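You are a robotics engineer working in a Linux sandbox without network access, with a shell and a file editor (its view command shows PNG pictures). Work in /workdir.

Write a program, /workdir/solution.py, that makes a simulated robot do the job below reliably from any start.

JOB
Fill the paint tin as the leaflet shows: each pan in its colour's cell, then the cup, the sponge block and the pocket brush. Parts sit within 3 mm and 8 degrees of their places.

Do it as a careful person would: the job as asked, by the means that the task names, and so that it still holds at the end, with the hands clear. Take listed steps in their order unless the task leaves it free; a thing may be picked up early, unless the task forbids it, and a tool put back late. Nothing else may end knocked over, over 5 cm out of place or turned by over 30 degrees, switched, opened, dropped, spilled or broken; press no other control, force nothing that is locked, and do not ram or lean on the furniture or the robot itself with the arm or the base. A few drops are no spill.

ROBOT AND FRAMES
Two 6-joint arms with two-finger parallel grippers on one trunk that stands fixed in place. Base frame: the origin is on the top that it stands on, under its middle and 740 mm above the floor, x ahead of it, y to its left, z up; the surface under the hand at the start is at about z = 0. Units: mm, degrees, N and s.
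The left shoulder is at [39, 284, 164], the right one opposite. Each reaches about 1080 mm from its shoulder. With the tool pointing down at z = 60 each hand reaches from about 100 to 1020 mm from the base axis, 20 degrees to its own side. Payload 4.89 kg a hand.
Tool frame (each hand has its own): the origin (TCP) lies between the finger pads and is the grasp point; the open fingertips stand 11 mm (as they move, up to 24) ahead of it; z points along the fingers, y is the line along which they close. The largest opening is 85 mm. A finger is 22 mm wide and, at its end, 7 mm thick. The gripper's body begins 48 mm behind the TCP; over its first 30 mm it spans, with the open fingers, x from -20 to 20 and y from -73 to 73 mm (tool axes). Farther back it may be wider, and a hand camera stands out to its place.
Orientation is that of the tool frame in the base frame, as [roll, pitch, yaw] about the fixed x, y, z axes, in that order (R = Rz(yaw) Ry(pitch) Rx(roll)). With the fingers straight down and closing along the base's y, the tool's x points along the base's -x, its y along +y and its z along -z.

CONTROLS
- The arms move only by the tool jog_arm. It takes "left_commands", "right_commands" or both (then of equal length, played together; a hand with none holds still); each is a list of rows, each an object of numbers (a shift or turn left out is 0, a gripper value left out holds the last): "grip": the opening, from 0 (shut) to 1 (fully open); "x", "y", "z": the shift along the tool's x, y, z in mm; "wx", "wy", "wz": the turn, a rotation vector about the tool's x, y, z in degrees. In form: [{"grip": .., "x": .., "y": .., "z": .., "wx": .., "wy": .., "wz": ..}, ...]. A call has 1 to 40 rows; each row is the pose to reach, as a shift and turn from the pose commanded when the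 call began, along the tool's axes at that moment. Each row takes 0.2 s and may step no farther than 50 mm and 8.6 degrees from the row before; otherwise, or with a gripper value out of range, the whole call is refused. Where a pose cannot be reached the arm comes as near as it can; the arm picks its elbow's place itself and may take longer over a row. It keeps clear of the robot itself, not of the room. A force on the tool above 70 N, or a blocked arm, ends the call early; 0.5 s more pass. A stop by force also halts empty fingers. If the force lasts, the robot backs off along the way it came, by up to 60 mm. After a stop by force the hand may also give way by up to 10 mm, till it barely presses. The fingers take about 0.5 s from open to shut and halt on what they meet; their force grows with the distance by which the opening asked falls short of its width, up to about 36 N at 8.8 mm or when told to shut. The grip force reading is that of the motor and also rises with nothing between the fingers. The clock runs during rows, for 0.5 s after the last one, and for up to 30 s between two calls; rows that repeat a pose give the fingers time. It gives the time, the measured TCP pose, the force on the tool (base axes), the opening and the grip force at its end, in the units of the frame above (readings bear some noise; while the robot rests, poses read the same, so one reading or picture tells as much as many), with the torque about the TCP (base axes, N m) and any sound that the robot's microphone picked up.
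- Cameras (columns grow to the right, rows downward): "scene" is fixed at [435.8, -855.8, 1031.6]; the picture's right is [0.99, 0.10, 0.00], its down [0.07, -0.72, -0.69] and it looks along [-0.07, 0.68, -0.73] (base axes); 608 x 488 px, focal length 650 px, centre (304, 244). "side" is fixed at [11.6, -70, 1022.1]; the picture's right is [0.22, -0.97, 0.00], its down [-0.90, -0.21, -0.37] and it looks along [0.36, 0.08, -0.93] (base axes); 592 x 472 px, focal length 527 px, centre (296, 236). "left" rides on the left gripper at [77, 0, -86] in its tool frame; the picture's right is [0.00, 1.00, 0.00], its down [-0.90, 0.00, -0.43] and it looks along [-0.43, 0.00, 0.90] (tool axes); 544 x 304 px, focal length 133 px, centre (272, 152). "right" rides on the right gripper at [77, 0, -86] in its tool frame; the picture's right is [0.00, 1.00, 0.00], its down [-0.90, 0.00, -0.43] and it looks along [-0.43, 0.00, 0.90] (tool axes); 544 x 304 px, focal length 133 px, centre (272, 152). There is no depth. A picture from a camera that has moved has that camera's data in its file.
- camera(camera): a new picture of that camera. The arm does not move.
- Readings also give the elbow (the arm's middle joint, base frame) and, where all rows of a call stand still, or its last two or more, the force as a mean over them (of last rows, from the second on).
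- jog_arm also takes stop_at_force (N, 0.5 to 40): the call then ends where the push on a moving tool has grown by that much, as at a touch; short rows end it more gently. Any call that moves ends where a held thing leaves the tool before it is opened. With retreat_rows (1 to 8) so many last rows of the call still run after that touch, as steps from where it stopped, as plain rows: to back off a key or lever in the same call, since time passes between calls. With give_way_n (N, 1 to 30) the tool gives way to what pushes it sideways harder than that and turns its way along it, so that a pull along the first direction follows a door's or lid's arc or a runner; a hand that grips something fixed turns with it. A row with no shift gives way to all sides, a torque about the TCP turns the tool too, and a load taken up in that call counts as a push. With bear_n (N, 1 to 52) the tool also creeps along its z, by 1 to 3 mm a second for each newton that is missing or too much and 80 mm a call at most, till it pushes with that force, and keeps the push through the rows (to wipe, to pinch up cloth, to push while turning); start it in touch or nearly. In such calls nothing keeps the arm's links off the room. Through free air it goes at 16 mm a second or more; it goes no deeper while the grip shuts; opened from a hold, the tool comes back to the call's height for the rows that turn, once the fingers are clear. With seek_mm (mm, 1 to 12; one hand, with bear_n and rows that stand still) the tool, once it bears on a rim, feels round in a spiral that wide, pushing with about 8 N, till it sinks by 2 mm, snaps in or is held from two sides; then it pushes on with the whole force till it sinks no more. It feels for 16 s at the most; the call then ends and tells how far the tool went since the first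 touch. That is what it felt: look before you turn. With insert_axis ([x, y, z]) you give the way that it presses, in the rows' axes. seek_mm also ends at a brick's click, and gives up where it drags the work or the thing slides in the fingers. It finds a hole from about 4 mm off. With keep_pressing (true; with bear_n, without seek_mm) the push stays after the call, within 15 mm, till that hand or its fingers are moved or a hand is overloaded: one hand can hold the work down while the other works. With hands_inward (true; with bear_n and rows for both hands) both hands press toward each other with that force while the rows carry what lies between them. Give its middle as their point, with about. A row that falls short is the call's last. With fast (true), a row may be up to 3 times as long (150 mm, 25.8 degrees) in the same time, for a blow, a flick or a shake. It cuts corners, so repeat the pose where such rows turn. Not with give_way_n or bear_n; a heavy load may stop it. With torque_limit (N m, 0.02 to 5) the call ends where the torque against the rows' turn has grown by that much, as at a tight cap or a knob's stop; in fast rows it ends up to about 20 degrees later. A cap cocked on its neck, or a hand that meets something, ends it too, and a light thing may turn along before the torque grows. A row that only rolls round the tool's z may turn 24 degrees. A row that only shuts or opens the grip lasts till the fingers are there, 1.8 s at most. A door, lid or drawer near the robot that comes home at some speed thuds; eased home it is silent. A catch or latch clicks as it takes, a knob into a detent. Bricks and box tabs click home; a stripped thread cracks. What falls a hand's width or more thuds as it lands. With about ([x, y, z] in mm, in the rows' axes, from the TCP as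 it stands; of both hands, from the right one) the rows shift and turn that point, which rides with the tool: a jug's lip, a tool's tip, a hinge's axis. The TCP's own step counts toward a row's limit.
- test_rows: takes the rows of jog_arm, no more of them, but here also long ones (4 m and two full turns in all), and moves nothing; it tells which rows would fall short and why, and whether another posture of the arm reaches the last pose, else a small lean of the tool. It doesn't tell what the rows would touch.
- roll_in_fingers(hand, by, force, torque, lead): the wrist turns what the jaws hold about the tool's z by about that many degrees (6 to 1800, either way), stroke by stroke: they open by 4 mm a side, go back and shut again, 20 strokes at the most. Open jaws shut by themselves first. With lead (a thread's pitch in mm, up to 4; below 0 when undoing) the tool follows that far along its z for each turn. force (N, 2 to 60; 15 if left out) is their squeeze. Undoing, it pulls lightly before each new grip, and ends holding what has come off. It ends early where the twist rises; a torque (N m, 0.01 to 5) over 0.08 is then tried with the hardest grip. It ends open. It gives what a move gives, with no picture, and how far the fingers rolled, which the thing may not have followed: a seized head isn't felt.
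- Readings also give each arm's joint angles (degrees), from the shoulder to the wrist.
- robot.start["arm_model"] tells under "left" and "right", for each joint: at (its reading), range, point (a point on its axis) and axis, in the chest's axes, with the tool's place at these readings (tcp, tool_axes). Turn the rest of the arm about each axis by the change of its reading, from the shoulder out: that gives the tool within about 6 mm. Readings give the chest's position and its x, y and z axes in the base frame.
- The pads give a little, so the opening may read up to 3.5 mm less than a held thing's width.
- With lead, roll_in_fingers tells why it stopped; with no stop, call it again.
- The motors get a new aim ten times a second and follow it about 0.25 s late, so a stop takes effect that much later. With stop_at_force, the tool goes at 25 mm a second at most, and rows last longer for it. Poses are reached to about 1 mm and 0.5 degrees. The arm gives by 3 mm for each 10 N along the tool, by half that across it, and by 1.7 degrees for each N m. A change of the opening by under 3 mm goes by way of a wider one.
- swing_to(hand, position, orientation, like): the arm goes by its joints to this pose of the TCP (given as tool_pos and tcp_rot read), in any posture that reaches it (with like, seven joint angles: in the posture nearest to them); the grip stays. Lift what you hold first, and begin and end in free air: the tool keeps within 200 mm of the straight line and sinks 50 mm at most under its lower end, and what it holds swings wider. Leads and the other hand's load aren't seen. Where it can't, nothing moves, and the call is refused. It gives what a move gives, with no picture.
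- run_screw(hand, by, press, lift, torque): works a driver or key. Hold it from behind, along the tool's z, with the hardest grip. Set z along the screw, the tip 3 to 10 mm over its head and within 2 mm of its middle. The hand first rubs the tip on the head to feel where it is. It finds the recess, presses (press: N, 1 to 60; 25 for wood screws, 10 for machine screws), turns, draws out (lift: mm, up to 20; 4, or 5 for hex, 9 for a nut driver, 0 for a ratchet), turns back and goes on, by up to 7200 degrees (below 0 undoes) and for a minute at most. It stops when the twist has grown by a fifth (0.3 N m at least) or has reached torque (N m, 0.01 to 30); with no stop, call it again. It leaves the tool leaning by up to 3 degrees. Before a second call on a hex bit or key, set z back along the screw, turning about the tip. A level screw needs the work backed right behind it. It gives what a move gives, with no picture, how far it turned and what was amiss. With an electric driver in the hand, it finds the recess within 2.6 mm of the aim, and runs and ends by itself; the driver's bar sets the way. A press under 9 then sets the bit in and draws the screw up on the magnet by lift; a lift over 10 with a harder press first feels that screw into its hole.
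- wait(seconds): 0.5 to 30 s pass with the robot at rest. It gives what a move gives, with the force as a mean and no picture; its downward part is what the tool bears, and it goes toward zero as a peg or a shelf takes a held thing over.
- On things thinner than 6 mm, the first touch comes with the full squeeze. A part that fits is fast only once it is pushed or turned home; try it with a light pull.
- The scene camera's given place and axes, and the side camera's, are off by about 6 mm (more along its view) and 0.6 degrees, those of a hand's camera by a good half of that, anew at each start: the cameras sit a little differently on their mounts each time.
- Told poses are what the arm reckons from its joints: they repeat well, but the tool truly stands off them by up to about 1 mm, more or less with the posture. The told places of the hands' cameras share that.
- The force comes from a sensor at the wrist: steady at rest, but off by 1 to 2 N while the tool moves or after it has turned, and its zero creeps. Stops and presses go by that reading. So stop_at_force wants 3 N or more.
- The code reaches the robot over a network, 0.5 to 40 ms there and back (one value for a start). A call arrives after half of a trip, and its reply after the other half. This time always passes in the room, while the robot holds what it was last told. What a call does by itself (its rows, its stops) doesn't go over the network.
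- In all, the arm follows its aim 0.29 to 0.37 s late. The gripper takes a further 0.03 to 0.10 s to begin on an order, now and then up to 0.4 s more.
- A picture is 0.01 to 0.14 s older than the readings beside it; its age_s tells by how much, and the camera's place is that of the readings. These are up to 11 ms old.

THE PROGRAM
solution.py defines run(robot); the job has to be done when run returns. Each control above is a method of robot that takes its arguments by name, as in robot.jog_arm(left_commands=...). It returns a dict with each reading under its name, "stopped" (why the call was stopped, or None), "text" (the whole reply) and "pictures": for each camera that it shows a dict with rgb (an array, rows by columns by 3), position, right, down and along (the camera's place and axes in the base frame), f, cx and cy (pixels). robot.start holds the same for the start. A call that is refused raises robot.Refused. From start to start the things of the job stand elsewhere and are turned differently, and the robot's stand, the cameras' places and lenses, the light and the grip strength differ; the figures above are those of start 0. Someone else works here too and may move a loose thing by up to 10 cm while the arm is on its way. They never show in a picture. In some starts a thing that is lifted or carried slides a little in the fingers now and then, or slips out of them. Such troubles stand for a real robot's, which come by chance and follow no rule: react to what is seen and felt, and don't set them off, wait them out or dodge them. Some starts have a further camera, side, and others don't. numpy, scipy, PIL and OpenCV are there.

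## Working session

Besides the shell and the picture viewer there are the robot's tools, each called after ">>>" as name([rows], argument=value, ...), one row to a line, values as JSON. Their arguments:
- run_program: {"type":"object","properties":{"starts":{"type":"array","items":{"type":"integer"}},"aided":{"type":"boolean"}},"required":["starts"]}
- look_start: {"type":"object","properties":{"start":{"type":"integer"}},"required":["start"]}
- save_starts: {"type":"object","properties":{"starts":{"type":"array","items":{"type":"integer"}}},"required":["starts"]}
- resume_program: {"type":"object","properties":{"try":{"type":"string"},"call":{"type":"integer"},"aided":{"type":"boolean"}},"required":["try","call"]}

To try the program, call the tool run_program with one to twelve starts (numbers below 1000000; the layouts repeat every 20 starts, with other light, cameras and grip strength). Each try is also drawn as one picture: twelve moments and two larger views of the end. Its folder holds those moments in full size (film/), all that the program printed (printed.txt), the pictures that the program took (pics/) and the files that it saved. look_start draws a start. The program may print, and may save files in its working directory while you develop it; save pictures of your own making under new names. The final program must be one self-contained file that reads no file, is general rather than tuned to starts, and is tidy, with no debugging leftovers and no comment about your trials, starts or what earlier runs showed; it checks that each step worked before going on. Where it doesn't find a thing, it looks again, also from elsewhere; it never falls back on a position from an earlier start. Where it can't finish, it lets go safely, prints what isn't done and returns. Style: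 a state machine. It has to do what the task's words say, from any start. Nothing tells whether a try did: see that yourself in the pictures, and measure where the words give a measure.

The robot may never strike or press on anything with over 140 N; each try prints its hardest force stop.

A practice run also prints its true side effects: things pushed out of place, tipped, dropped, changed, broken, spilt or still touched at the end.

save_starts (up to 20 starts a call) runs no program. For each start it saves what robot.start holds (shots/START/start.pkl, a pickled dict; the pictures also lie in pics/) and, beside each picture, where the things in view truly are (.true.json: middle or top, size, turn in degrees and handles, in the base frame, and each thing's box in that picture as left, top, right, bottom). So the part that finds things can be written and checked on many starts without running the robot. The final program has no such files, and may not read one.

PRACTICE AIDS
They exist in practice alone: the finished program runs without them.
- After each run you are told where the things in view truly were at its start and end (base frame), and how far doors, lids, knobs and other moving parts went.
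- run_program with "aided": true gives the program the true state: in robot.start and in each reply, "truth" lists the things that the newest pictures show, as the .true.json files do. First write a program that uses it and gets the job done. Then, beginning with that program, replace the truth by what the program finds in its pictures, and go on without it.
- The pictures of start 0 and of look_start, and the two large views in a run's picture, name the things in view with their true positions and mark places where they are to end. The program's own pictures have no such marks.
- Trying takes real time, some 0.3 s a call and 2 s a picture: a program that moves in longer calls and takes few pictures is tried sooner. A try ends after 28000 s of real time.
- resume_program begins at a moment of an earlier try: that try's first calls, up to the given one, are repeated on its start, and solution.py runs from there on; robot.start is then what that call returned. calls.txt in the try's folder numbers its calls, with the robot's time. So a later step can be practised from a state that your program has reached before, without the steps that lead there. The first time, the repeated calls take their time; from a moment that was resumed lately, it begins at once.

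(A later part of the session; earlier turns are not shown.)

```bash
cd /workdir && sed -n 1,700p solution.py
```

```text
"""Fill the paint tin: twelve pans into their colours' cells, then the cup, the sponge block and the brush.

Each hand camera is calibrated on the colour chart in the lid. The parts are found by fitting their shapes to the
hand cameras' pictures, and every grip and every way is checked against a model of what stands on the table.
The state machine (class Job) is at the end of the file. Units are mm, degrees and N.
"""
import collections
import copy
import enum
import functools
import itertools
from dataclasses import dataclass, replace

import cv2
import numpy as np
from scipy.optimize import linear_sum_assignment
from scipy.spatial.transform import Rotation

# ---------------------------------------------------------------------------------------------------------------------
# Geometry
# ---------------------------------------------------------------------------------------------------------------------

X, Y, Z = np.eye(3)
DOWN = np.diag([-1.0, 1.0, -1.0])  # the tool's axes with the fingers down, closing along y


def unit(v):
    return v / (np.linalg.norm(v, axis=-1, keepdims=True) + 1e-12)


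def turn(vector):
    """The matrix (or matrices) of a rotation vector."""
    return Rotation.from_rotvec(vector, degrees=True).as_matrix()


def turn_of(matrix):
    """The rotation vector of a matrix."""
    return Rotation.from_matrix(matrix).as_rotvec(degrees=True)


def angle(a, b):
    return np.degrees(np.arccos(np.clip(np.dot(unit(a), unit(b)), -1, 1)))


def grid(*axes):
    return np.array(list(itertools.product(*axes)), float)


class Pose:
    """A frame: its origin p and its axes, the columns of R."""

    def __init__(self, p=(0, 0, 0), R=np.eye(3)):
        self.p, self.R = np.array(p, float), np.array(R, float)

    def __matmul__(self, other):
        return Pose(self.world(other.p), self.R @ other.R)

    def inverse(self):
        return Pose(-self.p @ self.R, self.R.T)

    def world(self, points):
        return np.asarray(points, float) @ self.R.T + self.p

    def local(self, points):
        return (np.asarray(points, float) - self.p) @ self.R

    def shifted(self, shift):
        return Pose(self.p + shift, self.R)

    def nudged(self, step):
        """Shifted by step[:3] and turned about its origin by step[3:], both in the outer axes."""
        return Pose(self.p + step[:3], turn(step[3:]) @ self.R)

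    def gap(self, other):
        """The distance and the angle to another pose."""
        return np.linalg.norm(self.p - other.p), np.linalg.norm(turn_of(self.R.T @ other.R))


@dataclass
class Solid:
    """A box, or with round set a cylinder about its z."""
    pose: Pose
    half: np.ndarray
    round: bool = False

    def corners(self):
        return self.pose.world(grid((-1, 1), (-1, 1), (-1, 1)) * self.half)


def block(frame, xs, ys, zs, round=False):
    """The solid that spans these ranges of a frame."""
    low, high = np.array([xs, ys, zs], float).T
    return Solid(frame @ Pose((low + high) / 2), np.abs(high - low) / 2, round)


class Obstacles:
    """A set of solids, for the distance of points from them."""

    def __init__(self, solids):
        self.R = np.array([s.pose.R for s in solids])
        self.p = np.array([s.pose.p for s in solids])
        self.half = np.array([s.half for s in solids])
        self.round = np.array([s.round for s in solids])

    def _distances(self, points, which):
        local = (points[None] - self.p[which, None]) @ self.R[which]
        out = np.abs(local) - self.half[which, None]
        round_ = self.round[which]
        if round_.any():
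            out[round_, :, 0] = np.linalg.norm(local[round_, :, :2], axis=2) - self.half[which][round_, :1]
            out[round_, :, 1] = -1e3
        return np.linalg.norm(np.maximum(out, 0), axis=2) + np.minimum(out.max(2), 0)

    def distance(self, points, cap=1e3):
        """The signed distance of each point from the nearest solid, up to cap."""
        middle = points.mean(0)
        spread = np.linalg.norm(points - middle, axis=1).max()
        near = self._distances(middle[None], slice(None))[:, 0] < spread + cap
        return self._distances(points, near).min(0, initial=cap)


def along_line(a, b, step):
    """Points from a to b, at most step apart."""
    return np.linspace(a, b, int(np.ceil(np.linalg.norm(np.subtract(b, a)) / step)) + 1)


def balls(points, radius):
    points = np.atleast_2d(points)
    return np.column_stack([points, np.full(len(points), radius)])


# ---------------------------------------------------------------------------------------------------------------------
# The robot
# ---------------------------------------------------------------------------------------------------------------------

FULL_OPENING = 85.0
PAD_HALF_WIDTH = 11.0
FINGER_THICKNESS = 7.2
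TWIST_LIMIT = 166.0
CAMERA_IN_TOOL = np.array([77.0, 0.0, -86.0])


class Trouble(Exception):
    """A step didn't work; the state machine makes the hand safe and looks again."""


def tip_reach(opening):
    """How far the fingertips stand ahead of the TCP."""
    return np.interp(opening, (0, 12, 19, 30, 36, 43, 51, 68, 85), (24, 24.2, 24.1, 23.4, 23, 22, 20.8, 16.8, 11))


@functools.lru_cache(maxsize=None)
def _hand_shape(opening):
    tip, inner = tip_reach(opening), opening / 2
    across = np.linspace(-PAD_HALF_WIDTH, PAD_HALF_WIDTH, 9)
    finger = np.vstack([grid(across, inner + np.array([0, 3.6, 7.2]), (tip, tip - 4)),
                        grid(across[::2], inner + np.array([0, 6.5, 13.2]), tip - np.array([8, 12, 17, 23, 30, 37]))])
    links = [balls(along_line((x, inner + 22, tip - 54), (x, 60, -72), 12), 12) for x in (-7, 7)]
    links += [balls(along_line((x, inner + 7, tip - 46), (x, 13, -80), 12), 9) for x in (-11, 11)]
    links = np.vstack(links)
    body = [balls(grid((0,), (0,), (-112, -140, -170, -200)), 43), balls(grid((0,), (-18, 18), (-72,)), 24),
            balls(grid((-38,), (-8, 8), (-90, -108)), 19), balls((86, 0, -98), 23), balls((58, 0, -112), 11)]
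    return np.vstack([finger, finger * (1, -1, 1)]), np.vstack([links, links * (1, -1, 1, 1)] + body)


def hand_shape(opening):
    """In the tool frame: points on the fingers, and balls (x, y, z, radius) for the rest of the hand."""
    return _hand_shape(round(float(opening) * 2) / 2)


def hand_outline(opening):
    """The convex pieces of the hand that its own camera sees, each as points in the tool frame."""
    tip, inner = tip_reach(opening), opening / 2
    pieces = [grid((-11, 11), (inner, inner + 7.2), (tip, tip - 40)),
              grid((-9, 9), (inner + 7, inner + 13.5), (tip - 7, tip - 42)),
              np.vstack([grid((-19.5, 19.5), (inner, inner + 34), (tip - 39, tip - 50)),
                         grid((-19.5, 19.5), (5, 73), (-75,))])]
    return pieces + [p * (1, -1, 1) for p in pieces] + [grid((-20, 20), (-45, 45), (-46, -75))]


@dataclass
class Posture:
    twist: float        # of the last joint
    inward: np.ndarray  # the tool's x at no twist
    wrist: np.ndarray   # balls
    links: np.ndarray   # balls: upper arm and forearm
    stand: np.ndarray   # balls: foot and shoulder


class Arm:
    """One arm with its hand and camera. Poses are the told ones plus the offset that the calibration found."""

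    def __init__(self, rig, side):
        self.rig, self.side = rig, side
        self.sign = 1 if side == "left" else -1
        model = rig.robot.start["arm_model"][side]
        point, lateral = np.array(model["point"]), np.array(model["axis"][1])
        tool_axis = np.array(model["tool_axes"][2])

        def across(v, axis):
            return np.linalg.norm(v - (v @ axis) * axis)

        self.base = point[0] + rig.readings["chest position"]
        self.shoulder_out, self.wrist_out = (point[[1, 5]] - point[0]) @ lateral
        self.upper, self.fore = across(point[3] - point[1], lateral), across(point[4] - point[3], lateral)
        self.wrist_length = across(point[6] - point[5], tool_axis)
        self.tool_length = (model["tcp"] - point[5]) @ tool_axis
        self.offset = np.zeros(3)
        self.mount = Pose()  # the camera's true frame in its told frame
        self.balance = np.ones(3, np.float32)  # the colour of white in its pictures
        self.aim = self.pose  # the pose last commanded

    def reading(self, name):
        return self.rig.readings[f"{self.side}_{name}"]

    @property
    def pose(self):
        return Pose(self.reading("tool_pos") + self.offset,
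                    Rotation.from_euler("xyz", self.reading("tcp_rot"), degrees=True).as_matrix())

    @property
    def opening(self):
        return self.reading("opening")

    @property
    def twist(self):
        posture = self.posture(self.aim)
        return posture.twist if posture else 0.0

    @property
    def level(self):
        """The tool's axes as they are, but with the fingers straight down."""
        y = self.aim.R[:, 1]
        return turn(np.degrees(np.arctan2(-y[0], y[1])) * Z) @ DOWN

    @property
    def park(self):
        """A pose high over its own side, from which it is out of the other arm's way."""
        return Pose((self.base[0] + 440, self.base[1] + self.wrist_out - 30 + self.sign * 20, 400), DOWN)

    def recalibrate(self, mount, offset):
        self.aim = self.aim.shifted(offset - self.offset)
        self.mount, self.offset = mount, offset

    def _plane(self, position, tool_axis):
        """The wrist point, and the forward and lateral directions of the arm's plane."""
        wrist = position - self.tool_length * tool_axis
        out = wrist - self.base
        heading = np.arctan2(out[1], out[0]) - np.arcsin(np.clip(self.wrist_out / np.hypot(*out[:2]), -1, 1))
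        cos, sin = np.cos(heading), np.sin(heading)
        return wrist, np.array([cos, sin, 0]), np.array([-sin, cos, 0])

    def posture(self, pose):
        """How the arm stands with the tool at this pose; None where it is out of reach."""
        tool_axis = pose.R[:, 2]
        wrist, forward, lateral = self._plane(pose.p, tool_axis)
        inward = np.cross(lateral, tool_axis)
        if np.linalg.norm(inward) < 0.45:
            return None
        inward = unit(inward)
        knuckle = wrist + self.wrist_length * inward
        out, up = (knuckle - self.base) @ forward, knuckle[2] - self.base[2]
        span = np.hypot(out, up)
        if out < 30 or not 140 < span < self.upper + self.fore - 6:
            return None
        lift = np.arctan2(up, out) + np.arccos((self.upper ** 2 + span ** 2 - self.fore ** 2) / (2 * self.upper * span))
        elbow = self.base + self.upper * (np.cos(lift) * forward + np.sin(lift) * Z)
        forearm_end, aside = knuckle - self.wrist_out * lateral, self.shoulder_out * lateral
        x = pose.R[:, 0]
        return Posture(
            np.degrees(np.arctan2(np.cross(inward, x) @ tool_axis, inward @ x)), inward,
            balls(np.vstack([np.linspace(wrist - 15 * tool_axis, knuckle + 15 * inward, 4),
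                             np.linspace(knuckle, forearm_end - 0.1 * aside, 4)]), 48),
            np.vstack([balls(np.linspace(self.base + aside, elbow + aside, 10), 52),
                       balls(np.linspace(elbow, forearm_end, 10), 46)]),
            balls(np.vstack([np.linspace(self.base * (1, 1, 0), self.base + 15 * Z, 5),
                             np.linspace(self.base, self.base + 1.1 * aside, 4)]), 62))

    def twisted(self, position, tool_axis, twist):
        """The pose with this place and direction of the tool, and this twist of the last joint."""
        inward = unit(np.cross(self._plane(position, tool_axis)[2], tool_axis))
        x = turn(twist * tool_axis) @ inward
        return Pose(position, np.column_stack([x, np.cross(tool_axis, x), tool_axis]))

    def between(self, start, goal, step=42.0, turn_step=7.5):
        """Poses on the straight way from start to goal, turning so that the last joint stays in its range."""
        a, b = self.posture(start), self.posture(goal)
        if a is None or b is None:
            return [start.nudged(t * np.r_[goal.p - start.p, turn_of(goal.R @ start.R.T)])
                    for t in np.linspace(0, 1, int(max(start.gap(goal) / np.array([step, turn_step]))) + 2)[1:]]
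        count = int(np.linalg.norm(goal.p - start.p) / step) + 1
        while True:
            way = [self.twisted(start.p + t * (goal.p - start.p), unit((1 - t) * start.R[:, 2] + t * goal.R[:, 2]),
                                a.twist + t * (b.twist - a.twist)) for t in np.arange(1, count) / count] + [goal]
            widest = max(p.gap(q)[1] for p, q in zip([start] + way, way))
            if widest <= turn_step or count > 200:
                return way
            count = max(count + 1, int(count * widest / turn_step))

    def _rows(self, poses):
        rows, before = [], np.zeros(3)
        for pose in poses:
            turned = turn_of(self.aim.R.T @ pose.R)
            before = min(turned, turned - 360 * unit(turned), key=lambda w: np.linalg.norm(w - before))
            rows.append(dict(zip(("x", "y", "z", "wx", "wy", "wz"), np.r_[self.aim.local(pose.p), before].tolist())))
        return rows

    def way(self, goals, step=42.0, start=None):
        poses = [start or self.aim]
        for goal in goals:
            poses += self.between(poses[-1], goal, step)
        return poses[1:]

    def reaches(self, goals):
        """Asks the robot whether it can go through these poses."""
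        poses = self.way(goals)
        stride = int(np.ceil(len(poses) / 40))
        poses = poses[::-stride][::-1]
        try:
            reply = self.rig.robot.test_rows(**{f"{self.side}_commands": self._rows(poses)})
        except self.rig.robot.Refused:
            return False
        return "fall short" not in reply["text"]

    def move(self, goals, opening=None, step=42.0, settle=0, touch=None):
        """Goes through the poses. Returns why it stopped early, or None."""
        poses = self.way(goals, step)
        poses += poses[-1:] * settle
        while poses:
            count = 1
            while count < min(len(poses), 40) and self.aim.gap(poses[count])[1] < 160:
                count += 1
            rows = self._rows(poses[:count])
            if opening is not None:
                rows = [dict(row, grip=float(np.clip(opening / FULL_OPENING, 0, 1))) for row in rows]
            options = {"stop_at_force": touch} if touch else {}
            self.rig.readings = self.rig.robot.jog_arm(**{f"{self.side}_commands": rows}, **options)
            stopped = self.rig.readings["stopped"]
            distance, turned = self.pose.gap(poses[count - 1])
            if stopped or distance > 4 or turned > 2.5:
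                self.aim = self.pose
                return stopped or "the arm fell short"
            self.aim, poses = poses[count - 1], poses[count:]
            if not touch:
                self.aim = self.aim.nudged(0.25 * np.r_[self.pose.p - self.aim.p, turn_of(self.pose.R @ self.aim.R.T)])
        return None

    def go(self, goals, **options):
< truncated lines 349-420 >
...rs, -1, 0))])


def circle_edges(middle, radius, count):
    spokes = turn(np.outer(np.arange(count) * 360 / count, Z)) @ X
    return middle + radius * spokes, np.cross(Z, spokes)


@dataclass
class Edges:
    """Points of a model, in its own frame, and the edges at which a view shows them."""
    view: "View"
    points: np.ndarray
    pixels: np.ndarray
    normals: np.ndarray
    sought: int

    def misses(self, pose, camera=None):
        return ((self.view.pixels(pose.world(self.points), camera) - self.pixels) * self.normals).sum(1)


class View:
    """A picture of a hand camera. Its place follows the arm's newest calibration."""

    def __init__(self, arm, picture):
        self.arm, self.opening = arm, arm.opening
        self.f, self.centre = picture["f"], np.array([picture["cx"], picture["cy"]]) - 0.5
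        axes = np.column_stack([picture[key] for key in ("right", "down", "along")])
        self.told = Pose(picture["position"], turn(turn_of(axes)))
        self.told_tool = arm.pose.shifted(-arm.offset)
        self.rgb = picture["rgb"].astype(np.float32)
        self.free = self._clear_of_robot()

    @property
    def camera(self):
        return (self.told @ self.arm.mount).shifted(self.arm.offset)

    @property
    def tool(self):
        return self.told_tool.shifted(self.arm.offset)

    def pixels(self, points, camera=None):
        local = (camera or self.camera).local(points)
        return self.centre + self.f * local[..., :2] / np.maximum(local[..., 2:], 1.0)

    def cover(self, pieces, grow=0):
        """The pixels that convex pieces cover; each is given by points."""
        mask = np.zeros(self.rgb.shape[:2], np.uint8)
        for points in pieces:
            local = self.camera.local(points)
            ahead, behind = local[local[:, 2] >= 8], local[local[:, 2] < 8]
            if len(ahead):
                links = behind - ahead[:, None]
                cuts = ahead[:, None] + links * (8 - ahead[:, None, 2:]) / links[..., 2:]
                hull = cv2.convexHull(self.pixels(np.vstack([ahead, *cuts]), Pose()).astype(np.float32))
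                cv2.fillConvexPoly(mask, np.round(hull * 8).astype(np.int32), 1, shift=3)
        return cv2.dilate(mask, np.ones((3, 3), np.uint8), iterations=grow) > 0 if grow else mask > 0

    def _clear_of_robot(self):
        pieces = [self.tool.world(piece) for piece in hand_outline(self.opening)]
        ball = 68 * unit(np.delete(grid(*[(-1, 0, 1)] * 3), 13, 0))
        for arm in self.arm.rig.arms:
            posture = arm.posture(arm.pose)
            ends = [arm.base * (1, 1, 0), arm.base] + ([posture.stand[-1, :3]] if posture else [])
            pieces += [np.vstack([a + ball, b + ball]) for a, b in zip(ends, ends[1:])]
        free = ~self.cover(pieces, grow=2)
        free[:2] = free[-2:] = free[:, :2] = free[:, -2:] = False
        return free.astype(np.float32)

    def without(self, pieces):
        """The same view, blind where these convex pieces are."""
        view = copy.copy(self)
        view.free = self.free * ~self.cover(pieces, grow=1)
        return view

    def shows(self, points):
        return sample(self.free, self.pixels(points)) > 0.99

    def colours(self, points):
        """The white-balanced colours at these points."""
        return sample(self.rgb, self.pixels(points)) / self.arm.balance

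    def plan(self, frame, xs, ys):
        """The picture as it falls on a frame's xy plane, with x down the rows; grey where it shows nothing."""
        points = frame.world(np.stack([*np.meshgrid(xs, ys, indexing="ij"), np.zeros((len(xs), len(ys)))], -1))
        return np.where(self.shows(points)[..., None], self.colours(points), np.float32(130))

    def edges(self, pose, outline, reach, innermost=False):
        """Seeks an edge within reach pixels of each point of an outline at this pose: a strong one near by, or
        the first clear one on the way out from the outline's middle."""
        points, directions = outline
        world = pose.world(points)
        pixels = self.pixels(world)
        along = unit(self.pixels(world + 0.1 * directions @ pose.R.T) - pixels)
        normals = along[:, ::-1] * (1, -1)
        normals[(normals * (pixels - self.pixels(pose.p))).sum(1) < 0] *= -1
        shown = (sample(self.free, pixels[:, None] + normals[:, None] * [[-reach], [0], [reach]]) > 0.99).all(1)
        points, pixels, along, normals = points[shown], pixels[shown], along[shown], normals[shown]
        steps = np.arange(-round(4 * reach) - 3, round(4 * reach) + 4) / 4
        across = pixels[:, None] + normals[:, None] * steps[:, None]
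        profile = sum(sample(self.rgb, across + side * along[:, None], cv2.INTER_CUBIC) for side in (-0.8, 0, 0.8)) / 3
        slope = np.linalg.norm(profile[:, 4:] - profile[:, :-4], axis=2)
        before, here, after = slope[:, :-2], slope[:, 1:-1], slope[:, 2:]
        peaks = (here >= before) & (here > after) & (here > LEAST_EDGE)
        if innermost:
            merit = peaks * (here > 0.5 * here.max(1, keepdims=True))
        else:
            merit = peaks * np.sqrt(here) * np.exp(-0.7 * (steps[3:-3] / reach) ** 2)
        found = merit.any(1)
        pick = np.flatnonzero(found), merit[found].argmax(1)
        fine = 0.125 * (before[pick] - after[pick]) / (before[pick] - 2 * here[pick] + after[pick])
        pixels = pixels[found] + normals[found] * (steps[3:-3][pick[1]] + fine)[:, None]
        return Edges(self, points[found], pixels, normals[found], len(points))


def fit_outline(views, pose, outline, spread, reaches, innermost=False):
    """Moves a pose, within about spread (6 values), till outline(view, pose) lies on the edges in the views.
    Returns the pose and the edges."""
    step, edges = np.zeros(6), []
    for reach in reaches:
        now = pose.nudged(step)
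        edges = [view.edges(now, outline(view, now), reach, innermost) for view in views]
        cameras = [view.camera for view in views]

        def misses(x):
            moved = pose.nudged(x)
            return np.concatenate([e.misses(moved, camera) for e, camera in zip(edges, cameras)])

        step = solve(misses, step, np.array(spread, float), rounds=2)
    return pose.nudged(step), edges


def agreement(pose, edges):
    """How many of the points that were sought lie on an edge, and their share."""
    hits = sum((np.abs(e.misses(pose)) < 0.7).sum() for e in edges)
    return hits, hits / max(sum(e.sought for e in edges), 1)


# ---------------------------------------------------------------------------------------------------------------------
# The tin, in its own frame: the origin is on the table under the middle of its base, and x points to the open lid
# ---------------------------------------------------------------------------------------------------------------------

COLOURS = {"white": (222, 222, 226), "yellow": (215, 192, 47), "orange": (210, 116, 48), "red": (195, 50, 47),
           "pink": (220, 115, 179), "purple": (102, 62, 143), "blue": (52, 101, 192), "teal": (45, 154, 169),
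           "green": (74, 146, 60), "brown": (122, 80, 56), "grey": (137, 141, 149), "black": (56, 55, 57)}
MAT_TOP, FLOOR, PAPER, WALL_TOP, RING_TOP, RIM_TOP, POST_TOP = 9.0, 13.0, 13.75, 17.75, 19.25, 24.85, 28.0
MAT_X, MAT_Y = (-75.5, 203.5), (-358.5, 358.5)
TIN_X, TIN_Y = (-62.5, 191.0), (-107.7, 107.7)
HINGE_X, RIM = (60.4, 68.4), 3.25
CELLS = dict(zip(COLOURS, grid((29.1, -28.85), 85.75 - 24 * np.arange(6), (FLOOR,))))
SWATCHES = dict(zip(COLOURS, grid((161.15, 103.2), 85.65 - 24 * np.arange(6), (PAPER,))))
CUP_RING, SPONGE_FRAME = np.array([31.55, -78.1, FLOOR]), np.array([-30.8, -78.0, FLOOR])
CRADLES = (-14.0, 66.0)  # the y of the two that hold the brush
SWATCH_HALF = np.array([16.15, 10.2])
PAPER_X = 127.0  # blank paper, between the rows of swatches
CHART = np.mean(list(SWATCHES.values()), 0)
CHART_EDGES = joined([rectangle_edges(middle, SWATCH_HALF, 4.5) for middle in SWATCHES.values()])
INSERT_EDGES = joined([rectangle_edges((*middle[:2], WALL_TOP), (15.6, 10.3), 7) for middle in CELLS.values()]
                      + [rectangle_edges((*SPONGE_FRAME[:2], WALL_TOP), half, 6) for half in ((14, 17.9), (16.9, 20.7))]
                      + [circle_edges((*CUP_RING[:2], RING_TOP), radius, 20) for radius in (18.2, 21.2)])


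def tin_edges(view, tin):
    """The edges of the chart and the cells, and those of the black rim that stand out from this view."""
    eye = tin.local(view.camera.p)
    lines = []
    for side in (-1, 1):
        if side * eye[1] < 95:
            lines += [((x - 21, side * TIN_Y[1], RIM_TOP), (x + 21, side * TIN_Y[1], RIM_TOP)) for x in (0, 128)]
            lines += [((x - 43, side * (TIN_Y[1] - RIM), PAPER), (x + 43, side * (TIN_Y[1] - RIM), PAPER))
                      for x in (0, 128)]
    for low, high in ((TIN_X[0], TIN_X[0] + RIM), HINGE_X, (TIN_X[1] - RIM, TIN_X[1])):
        near, far = (high, low) if eye[0] > high else (low, high)
        if abs(eye[0] - near) > 12 and TIN_X[0] < eye[0] < TIN_X[1]:
            lines += [((near, -90, PAPER), (near, 90, PAPER)), ((far, -60, RIM_TOP), (far, 60, RIM_TOP))]
    return joined([CHART_EDGES, INSERT_EDGES] + [line_edge(a, b, 9) for a, b in lines])


def tin_plan(xs, ys):
    """How the open tin looks from above."""
    x, y = np.meshgrid(xs, ys, indexing="ij")
    plan = np.full((*x.shape, 3), 215, np.float32)
    rim = np.minimum(np.abs(np.abs(x - 64) - 126), np.abs(x - 64)) < 5
    plan[rim | (np.abs(y) > 103)] = 45
    for name, middle in SWATCHES.items():
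        plan[(np.abs(x - middle[0]) < SWATCH_HALF[0]) & (np.abs(y - middle[1]) < SWATCH_HALF[1])] = COLOURS[name]
    return cv2.GaussianBlur(plan, (0, 0), 0.8)


def match_tin(view, guess, xs, ys, step, reach, yaws, rises=(0,)):
    """Slides a part of the tin's plan over the view, up to reach from a guess, which is turned by each of yaws and
    raised by each of rises. Returns the likeness and the pose."""
    template = tin_plan(np.arange(*xs, step), np.arange(*ys, step))
    pivot = np.array([np.mean(xs), np.mean(ys), 0])
    best = -1.0, guess
    for yaw, rise in itertools.product(yaws, rises):
        frame = guess @ Pose(pivot + rise * Z, turn(yaw * Z)) @ Pose(-pivot)
        plan = view.plan(frame.shifted(PAPER * Z), *(np.arange(a - reach, b + reach, step) for a, b in (xs, ys)))
        _, likeness, _, (column, row) = cv2.minMaxLoc(cv2.matchTemplate(plan, template, cv2.TM_CCOEFF_NORMED))
        if likeness > best[0]:
            best = likeness, frame @ Pose((row * step - reach, column * step - reach, 0))
    return best


def find_tin(view):
    """The tin's pose, to a few mm, in a picture from high above; None if it isn't in it."""
    whole = (TIN_X[0] - 2, TIN_X[1] + 2), (TIN_Y[0] - 2, TIN_Y[1] + 2)
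    _, tin = match_tin(view, Pose(view.camera.p * (1, 1, 0)), *whole, 4, 400, np.arange(0, 360, 6))
    likeness, tin = match_tin(view, tin, *whole, 2, 20, np.arange(-5, 6))
    return tin if likeness > 0.5 else None


def find_chart(view, tin):
    """The tin's pose as the colour chart gives it in a view whose camera isn't calibrated yet."""
    _, tin = match_tin(view, tin, (80, 184), (-52, 102), 1, 36, np.arange(-3, 4), np.arange(-21, 22, 3))
    chart, _ = fit_outline([view], tin @ Pose(CHART), lambda *_: (CHART_EDGES[0] - CHART, CHART_EDGES[1]),
                           (3, 3, 5, 1, 1, 1), (2, 2, 1.5, 1.2))
    return chart @ Pose(-CHART)


def sight_tin(view, tin):
    """The tin's pose as this view alone gives it, and its edges there; None where they aren't found."""
    tin, edges = fit_outline([view], tin, tin_edges, (1.5, 1.5, 0.7, 0.15, 0.15, 0.4), (2.5, 2, 1.5, 1.2, 1))
    hits, share = agreement(tin, edges)
    return (tin, edges[0]) if hits > 60 and share > 0.5 else None


def calibrate(arm, sightings, tin, tin_known):
    """Finds how the camera sits on the hand from the tin's edges, seen with the hand turned in several ways.
    The first arm gives the tin's pose, which is returned; the second one gets an offset that makes it agree."""
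    def misses(x):
        mount, moved = Pose(x[:3], turn(x[3:6])), tin.nudged(np.r_[x[6:8], 0, 0, 0, x[8]])
        return np.concatenate([edges.misses(moved, edges.view.told @ mount) for edges in sightings])

    x = solve(misses, np.zeros(9), np.array([8, 8, 8, 1, 1, 1, 30, 30, 3.0]), rounds=25)
    if np.median(np.abs(misses(x))) > 0.5:
        raise Trouble(f"the {arm.side} camera's pictures of the tin don't agree")
    seen = tin.nudged(np.r_[x[6:8], 0, 0, 0, x[8]])
    arm.recalibrate(Pose(x[:3], turn(x[3:6])), tin.p - seen.p if tin_known else np.zeros(3))
    return tin if tin_known else seen


def white_balance(views, tin):
    """The colour of white in these views, from the chart's blank paper."""
    patches = [tin.world((PAPER_X, *middle[1:]) + grid((-2, 0, 2), (-5, 0, 5), (0,))) for middle in SWATCHES.values()]
    whites = [np.median(sample(view.rgb, view.pixels(patch)), 0)
              for view in views for patch in patches[:6] if view.shows(patch).all()]
    unclipped = sorted(whites, key=np.max)[:len(whites) // 2 + 1]
    return np.median([white / white.mean() for white in unclipped], 0).astype(np.float32)


def tin_stops(tin):
    """The wooden blocks that keep the tin in its place."""
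    spans = [((-72, -62), (73, 103)), ((191, 200), (73, 103)), ((-57, -27), (108, 117)), ((156, 186), (108, 117))]
    return [block(tin, xs, side * np.array(ys), (MAT_TOP, 21)) for xs, ys in spans for side in (-1, 1)]


def tin_solids(tin):
    """The tin's floor and rim, the cells' walls, the brush's cradles and the stops."""
    solids = [block(tin, TIN_X, TIN_Y, (0, FLOOR)), block(tin, (-48, -10), (-99, 99), (0, WALL_TOP)),
              block(tin, (10, 48), (-48, 99), (0, WALL_TOP)),
              block(tin @ Pose(CUP_RING), (-21.3, 21.3), (-21.3, 21.3), (0, RING_TOP - FLOOR), round=True)]
    solids += [block(tin, xs, TIN_Y, (0, RIM_TOP))
               for xs in ((TIN_X[0], TIN_X[0] + RIM), HINGE_X, (TIN_X[1] - RIM, TIN_X[1]))]
    for side in (-1, 1):
        solids.append(block(tin, TIN_X, (side * TIN_Y[1], side * (TIN_Y[1] - RIM)), (0, RIM_TOP)))
        solids += [block(tin, (side * 6.5, side * 9.5), (y - 3, y + 3), (0, POST_TOP)) for y in CRADLES]
    return solids + [block(tin, (-6.5, 6.5), (y - 3, y + 3), (0, 22)) for y in CRADLES] + tin_stops(tin)


# ---------------------------------------------------------------------------------------------------------------------
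# The leaflet, in its own frame: the origin is on the table under the middle of its foot, and it leans back along x
# ---------------------------------------------------------------------------------------------------------------------

SHEET = Pose((0, 0, 4.75), turn(-60 * Y))
SHEET_X, SHEET_Y = (0.0, 297.0), (-210.0, 210.0)


def sheet_edges(view, leaflet):
    points, directions = rectangle_edges((SHEET_X[1] / 2, 0, 0), (SHEET_X[1] / 2, SHEET_Y[1]), 12)
    return SHEET.world(points), directions @ SHEET.R.T
```

>>> run_program(starts=[113,128,142,160], aided=false)

```text
start 113: the program ran to its end; ended at 850 s after 773 calls; force stops 0; side effects: none; picture: runs/018_start113/film.png
truly, at the start (base frame, mm): white paint pan middle [360.0, -110.0, 17.0], turned -74.0 degrees; yellow paint pan middle [480.0, 187.0, 17.0], turned 76.0 degrees; orange paint pan middle [402.0, -333.0, 8.0], turned 9.0 degrees; red paint pan middle [402.0, 263.0, 17.0], turned -156.0 degrees; pink paint pan middle [408.0, -246.0, 17.0], turned -161.0 degrees; purple paint pan middle [297.0, 362.0, 17.0], turned -65.0 degrees; blue paint pan middle [236.0, -125.0, 17.0], turned 61.0 degrees; teal paint pan middle [218.0, 196.0, 17.0], turned -117.0 degrees; green paint pan middle [510.0, -348.0, 8.0], turned 6.0 degrees; brown paint pan middle [311.0, 297.0, 17.0], turned -21.0 degrees; grey paint pan middle [518.0, -311.0, 10.0], turned -171.0 degrees; black paint pan middle [233.0, 318.0, 17.0], turned -111.0 degrees; small water cup middle [506.0, -233.0, 16.0], turned -38.0 degrees; sponge block middle [318.0, -265.0, 18.0], turned -34.0 degrees; pocket brush middle [390.0, 359.0, 23.0], turned 90.0 degrees; leaflet middle [620.0, 48.0, 133.0],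 turned -89.0 degrees
truly, at the end (base frame, mm): white paint pan middle [320.0, 136.0, 21.0], turned -90.0 degrees; yellow paint pan middle [320.0, 112.0, 21.0], turned 90.0 degrees; orange paint pan middle [320.0, 87.0, 21.0], turned -90.0 degrees; red paint pan middle [320.0, 64.0, 21.0], turned 90.0 degrees; pink paint pan middle [320.0, 40.0, 21.0], turned -90.0 degrees; purple paint pan middle [320.0, 16.0, 21.0], turned -90.0 degrees; blue paint pan middle [262.0, 135.0, 21.0], turned 90.0 degrees; teal paint pan middle [262.0, 112.0, 21.0], turned -90.0 degrees; green paint pan middle [262.0, 87.0, 21.0], turned 90.0 degrees; brown paint pan middle [262.0, 63.0, 21.0], turned -90.0 degrees; grey paint pan middle [262.0, 39.0, 21.0], turned -90.0 degrees; black paint pan middle [262.0, 16.0, 21.0], turned 90.0 degrees; small water cup middle [323.0, -29.0, 24.0], turned 27.0 degrees; sponge block middle [260.0, -29.0, 22.0], turned 90.0 degrees; pocket brush middle [291.0, 75.0, 27.0], turned 1.0 degrees; leaflet middle [620.0, 48.0, 133.0], turned -89.0 degrees
truly, parts that move: paint tin lid turns from 0 (shut) to 180 (open) degrees: 180 at the start, 180 to 180 on the way, 180 at the end
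pick (yellow): it isn't where it was seen
The tin is filled.

start 128: the program ran to its end; ended at 800 s after 713 calls; force stops 0; side effects: none; picture: runs/018_start128/film.png
truly, at the start (base frame, mm): white paint pan middle [492.0, -297.0, 17.0], turned 39.0 degrees; yellow paint pan middle [461.0, 436.0, 8.0], turned -163.0 degrees; orange paint pan middle [440.0, -203.0, 17.0], turned 159.0 degrees; red paint pan middle [430.0, 213.0, 17.0], turned 7.0 degrees; pink paint pan middle [292.0, -338.0, 8.0], turned 83.0 degrees; purple paint pan middle [493.0, 308.0, 17.0], turned 125.0 degrees; blue paint pan middle [402.0, -330.0, 10.0], turned -2.0 degrees; teal paint pan middle [426.0, 320.0, 17.0], turned 61.0 degrees; green paint pan middle [222.0, -102.0, 17.0], turned -160.0 degrees; brown paint pan middle [485.0, 357.0, 17.0], turned -80.0 degrees; grey paint pan middle [380.0, -164.0, 17.0], turned -105.0 degrees; black paint pan middle [248.0, 267.0, 17.0], turned 7.0 degrees; small water cup middle [235.0, -190.0, 20.0], turned 111.0 degrees; sponge block middle [506.0, -238.0, 14.0], turned 80.0 degrees; pocket brush middle [390.0, 359.0, 23.0], turned 90.0 degrees; leaflet middle [617.0, 49.0, 133.0], turned -93.0 degrees
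truly, at the end (base frame, mm): white paint pan middle [320.0, 136.0, 21.0], turned 90.0 degrees; yellow paint pan middle [320.0, 112.0, 21.0], turned 90.0 degrees; orange paint pan middle [320.0, 87.0, 21.0], turned -90.0 degrees; red paint pan middle [320.0, 64.0, 21.0], turned -90.0 degrees; pink paint pan middle [319.0, 39.0, 21.0], turned -90.0 degrees; purple paint pan middle [320.0, 16.0, 21.0], turned 90.0 degrees; blue paint pan middle [262.0, 136.0, 21.0], turned 90.0 degrees; teal paint pan middle [262.0, 112.0, 21.0], turned -90.0 degrees; green paint pan middle [262.0, 88.0, 21.0], turned -90.0 degrees; brown paint pan middle [262.0, 64.0, 21.0], turned -90.0 degrees; grey paint pan middle [262.0, 40.0, 21.0], turned -90.0 degrees; black paint pan middle [261.0, 16.0, 21.0], turned -90.0 degrees; small water cup middle [321.0, -29.0, 24.0], turned 170.0 degrees; sponge block middle [260.0, -28.0, 22.0], turned 90.0 degrees; pocket brush middle [291.0, 76.0, 27.0], turned 0.0 degrees; leaflet middle [617.0, 49.0, 133.0], turned -93.0 degrees
truly, parts that move: paint tin lid turns from 0 (shut) to 180 (open) degrees: 180 at the start, 180 to 180 on the way, 180 at the end
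The tin is filled.

start 142: the program ran to its end; ended at 790 s after 700 calls; force stops 0; side effects: none; picture: runs/018_start142/film.png
truly, at the start (base frame, mm): white paint pan middle [273.0, -233.0, 17.0], turned -111.0 degrees; yellow paint pan middle [472.0, 272.0, 17.0], turned 31.0 degrees; orange paint pan middle [494.0, -231.0, 17.0], turned -115.0 degrees; red paint pan middle [355.0, 466.0, 14.0], turned -39.0 degrees; pink paint pan middle [230.0, -68.0, 17.0], turned -62.0 degrees; purple paint pan middle [374.0, 253.0, 17.0], turned 14.0 degrees; blue paint pan middle [491.0, -94.0, 17.0], turned -109.0 degrees; teal paint pan middle [221.0, 299.0, 17.0], turned -167.0 degrees; green paint pan middle [442.0, -199.0, 17.0], turned 122.0 degrees; brown paint pan middle [487.0, 380.0, 17.0], turned 39.0 degrees; grey paint pan middle [340.0, -139.0, 17.0], turned -108.0 degrees; black paint pan middle [234.0, 362.0, 17.0], turned -73.0 degrees; small water cup middle [419.0, -253.0, 20.0], turned -153.0 degrees; sponge block middle [323.0, -53.0, 18.0], turned 151.0 degrees; pocket brush middle [390.0, 409.0, 23.0], turned 90.0 degrees; leaflet middle [624.0, 112.0, 133.0], turned -90.0 degrees
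truly, at the end (base frame, mm): white paint pan middle [320.0, 185.0, 21.0], turned -90.0 degrees; yellow paint pan middle [320.0, 162.0, 21.0], turned 90.0 degrees; orange paint pan middle [321.0, 137.0, 21.0], turned -90.0 degrees; red paint pan middle [320.0, 113.0, 21.0], turned 90.0 degrees; pink paint pan middle [321.0, 89.0, 21.0], turned -90.0 degrees; purple paint pan middle [320.0, 65.0, 21.0], turned -90.0 degrees; blue paint pan middle [262.0, 185.0, 21.0], turned -90.0 degrees; teal paint pan middle [263.0, 161.0, 21.0], turned -90.0 degrees; green paint pan middle [262.0, 137.0, 21.0], turned -90.0 degrees; brown paint pan middle [262.0, 113.0, 21.0], turned -90.0 degrees; grey paint pan middle [263.0, 89.0, 21.0], turned -90.0 degrees; black paint pan middle [262.0, 65.0, 21.0], turned -90.0 degrees; small water cup middle [323.0, 22.0, 24.0], turned -61.0 degrees; sponge block middle [260.0, 20.0, 22.0], turned -90.0 degrees; pocket brush middle [291.0, 125.0, 27.0], turned 0.0 degrees; leaflet middle [624.0, 112.0, 133.0], turned -90.0 degrees
truly, parts that move: paint tin lid turns from 0 (shut) to 180 (open) degrees: 180 at the start, 180 to 180 on the way, 180 at the end
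The tin is filled.

start 160: the program ran to its end; ended at 954 s after 763 calls; force stops 0; side effects: none; picture: runs/018_start160/film.png
truly, at the start (base frame, mm): white paint pan middle [509.0, -286.0, 12.0], turned 124.0 degrees; yellow paint pan middle [481.0, 400.0, 17.0], turned 124.0 degrees; orange paint pan middle [427.0, -333.0, 10.0], turned -53.0 degrees; red paint pan middle [528.0, 323.0, 8.0], turned -120.0 degrees; pink paint pan middle [412.0, -168.0, 17.0], turned -114.0 degrees; purple paint pan middle [392.0, 308.0, 17.0], turned 130.0 degrees; blue paint pan middle [481.0, -177.0, 17.0], turned 39.0 degrees; teal paint pan middle [246.0, 286.0, 17.0], turned -135.0 degrees; green paint pan middle [350.0, -127.0, 17.0], turned -19.0 degrees; brown paint pan middle [426.0, 433.0, 10.0], turned 105.0 degrees; grey paint pan middle [209.0, -204.0, 14.0], turned 91.0 degrees; black paint pan middle [209.0, 186.0, 14.0], turned 119.0 degrees; small water cup middle [307.0, -302.0, 20.0], turned 172.0 degrees; sponge block middle [455.0, -235.0, 18.0], turned 97.0 degrees; pocket brush middle [390.0, 359.0, 23.0], turned 90.0 degrees; leaflet middle [628.0, 32.0, 133.0], turned -90.0 degrees
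truly, at the end (base frame, mm): white paint pan middle [317.0, 133.0, 21.0], turned -90.0 degrees; yellow paint pan middle [317.0, 108.0, 21.0], turned 90.0 degrees; orange paint pan middle [317.0, 85.0, 21.0], turned -90.0 degrees; red paint pan middle [317.0, 61.0, 21.0], turned 90.0 degrees; pink paint pan middle [318.0, 37.0, 21.0], turned -90.0 degrees; purple paint pan middle [318.0, 13.0, 21.0], turned 90.0 degrees; blue paint pan middle [259.0, 132.0, 21.0], turned 90.0 degrees; teal paint pan middle [259.0, 108.0, 21.0], turned -90.0 degrees; green paint pan middle [259.0, 84.0, 21.0], turned 90.0 degrees; brown paint pan middle [259.0, 60.0, 21.0], turned 90.0 degrees; grey paint pan middle [259.0, 37.0, 21.0], turned 90.0 degrees; black paint pan middle [260.0, 12.0, 21.0], turned 90.0 degrees; small water cup middle [320.0, -32.0, 24.0], turned -81.0 degrees; sponge block middle [259.0, -32.0, 22.0], turned -90.0 degrees; pocket brush middle [288.0, 73.0, 27.0], turned 0.0 degrees; leaflet middle [628.0, 32.0, 133.0], turned -90.0 degrees
truly, parts that move: paint tin lid turns from 0 (shut) to 180 (open) degrees: 180 at the start, 180 to 180 on the way, 180 at the end
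insert (white): the right arm stopped: the arm fell short
insert (green): the right arm stopped: the arm fell short
The tin is filled.
```

View /workdir/runs/018_start160/film.png

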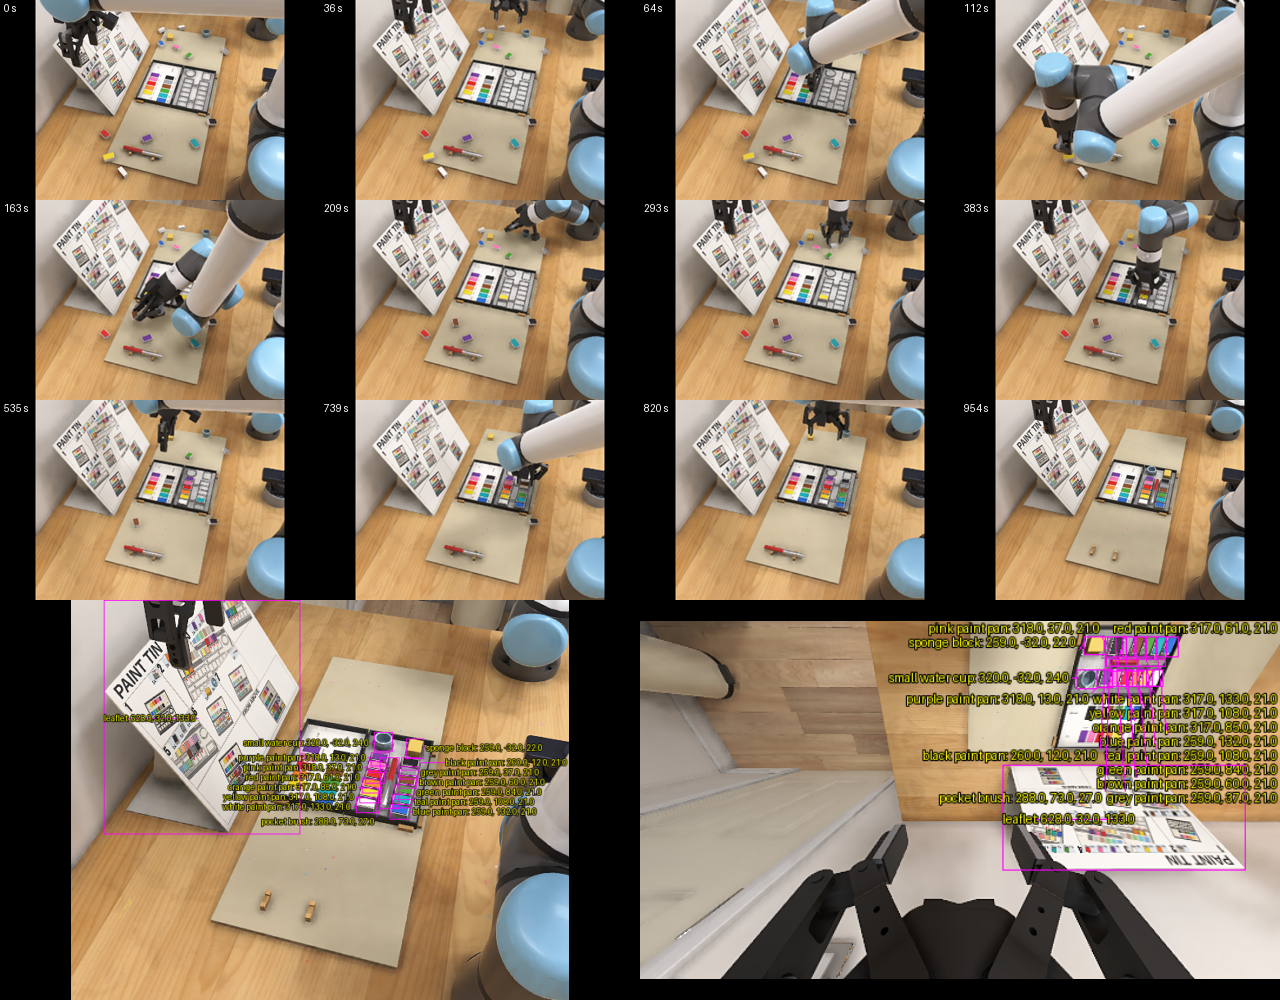

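```bash
cd /workdir; ls runs/018_start160 runs/018_start160/film; grep -n "" runs/018_start160/calls.txt | sed -n 1,140p | cut -c1-220
```

```text
runs/018_start160:
calls.txt
film
film.png
pics
printed.txt
solution.py

runs/018_start160/film:
00_0s.png
01_36s.png
02_64s.png
03_112s.png
04_163s.png
05_209s.png
06_293s.png
07_383s.png
08_535s.png
09_739s.png
10_820s.png
11_954s.png
1:1 1.7 s jog_arm
2:2 3.8 s jog_arm
3:3 3.9 s test_rows
4:4 6.4 s jog_arm
5:5 6.4 s camera
6:6 7.7 s test_rows
7:7 12.8 s jog_arm
8:8 14.5 s jog_arm
9:9 14.5 s camera
10:10 15.3 s test_rows
11:11 19.1 s jog_arm
12:12 19.1 s camera
13:13 19.9 s test_rows
14:14 23.6 s jog_arm
15:15 23.6 s camera
16:16 24.5 s test_rows
17:17 28.2 s jog_arm
18:18 28.2 s camera
19:19 29.4 s test_rows
20:20 31.1 s jog_arm
21:21 31.1 s camera
22:22 31.2 s test_rows
23:23 32.9 s jog_arm
24:24 32.9 s camera
25:25 33.0 s test_rows
26:26 34.7 s jog_arm
27:27 34.7 s camera
28:28 34.8 s test_rows
29:29 36.5 s jog_arm
30:30 36.5 s camera
31:31 36.5 s test_rows
32:32 38.2 s jog_arm
33:33 38.2 s camera
34:34 38.3 s test_rows
35:35 40.2 s jog_arm
36:36 40.3 s camera
37:37 40.4 s test_rows
38:38 42.5 s jog_arm
39:39 42.5 s camera
40:40 42.5 s test_rows
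41:41 44.2 s jog_arm
42:42 44.2 s camera
43:43 44.5 s test_rows
44:44 46.6 s jog_arm
45:45 46.6 s test_rows
46:46 50.4 s jog_arm
47:47 50.4 s camera
48:48 51.2 s test_rows
49:49 54.9 s jog_arm
50:50 54.9 s camera
51:51 55.7 s test_rows
52:52 59.4 s jog_arm
53:53 59.4 s camera
54:54 60.2 s test_rows
55:55 63.9 s jog_arm
56:56 63.9 s camera
57:57 65.0 s test_rows
58:58 66.5 s jog_arm
59:59 66.5 s camera
60:60 66.6 s test_rows
61:61 68.3 s jog_arm
62:62 68.3 s camera
63:63 68.4 s test_rows
64:64 70.3 s jog_arm
65:65 70.3 s camera
66:66 70.4 s test_rows
67:67 72.1 s jog_arm
68:68 72.1 s camera
69:69 72.1 s test_rows
70:70 73.8 s jog_arm
71:71 73.8 s camera
72:72 73.9 s test_rows
73:73 77.5 s jog_arm
74:74 77.5 s camera
75:75 77.6 s test_rows
76:76 79.3 s jog_arm
77:77 79.3 s camera
78:78 79.4 s test_rows
79:79 81.1 s jog_arm
80:80 81.1 s camera
81:81 95.0 s test_rows
82:82 98.3 s jog_arm
83:83 98.3 s camera
84:84 98.5 s test_rows
85:85 101.2 s jog_arm
86:86 101.2 s camera
87:87 101.3 s test_rows
88:88 103.0 s jog_arm
89:89 103.0 s camera
90:90 103.1 s test_rows
91:91 106.6 s jog_arm
92:92 106.6 s camera
93:93 107.3 s test_rows
94:94 107.4 s test_rows
95:95 112.3 s jog_arm
96:96 114.0 s jog_arm
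97:97 114.0 s camera
98:98 115.0 s jog_arm
99:99 116.7 s jog_arm
100:100 118.6 s jog_arm
101:101 119.9 s jog_arm
102:102 121.4 s jog_arm
103:103 121.4 s test_rows
104:104 125.3 s jog_arm
105:105 125.3 s camera
106:106 126.3 s jog_arm
107:107 128.0 s jog_arm
108:108 129.8 s jog_arm
109:109 131.1 s jog_arm
110:110 132.6 s jog_arm
111:111 132.6 s camera
112:112 132.7 s test_rows
113:113 134.8 s jog_arm
114:114 134.8 s camera
115:115 135.0 s test_rows
116:116 137.5 s jog_arm
117:117 137.5 s camera
118:118 137.6 s test_rows
119:119 139.5 s jog_arm
120:120 139.5 s camera
121:121 139.6 s test_rows
122:122 143.1 s jog_arm
123:123 143.1 s camera
124:124 143.9 s test_rows
125:125 143.9 s test_rows
126:126 149.0 s jog_arm
127:127 150.5 s jog_arm
128:128 150.5 s camera
129:129 151.5 s jog_arm
130:130 153.6 s jog_arm
131:131 155.5 s jog_arm
132:132 156.8 s jog_arm
133:133 158.5 s jog_arm
134:134 158.5 s test_rows
135:135 163.4 s jog_arm
136:136 165.4 s jog_arm
137:137 167.3 s jog_arm
138:138 168.7 s jog_arm
139:139 170.3 s jog_arm
140:140 170.4 s test_rows
```

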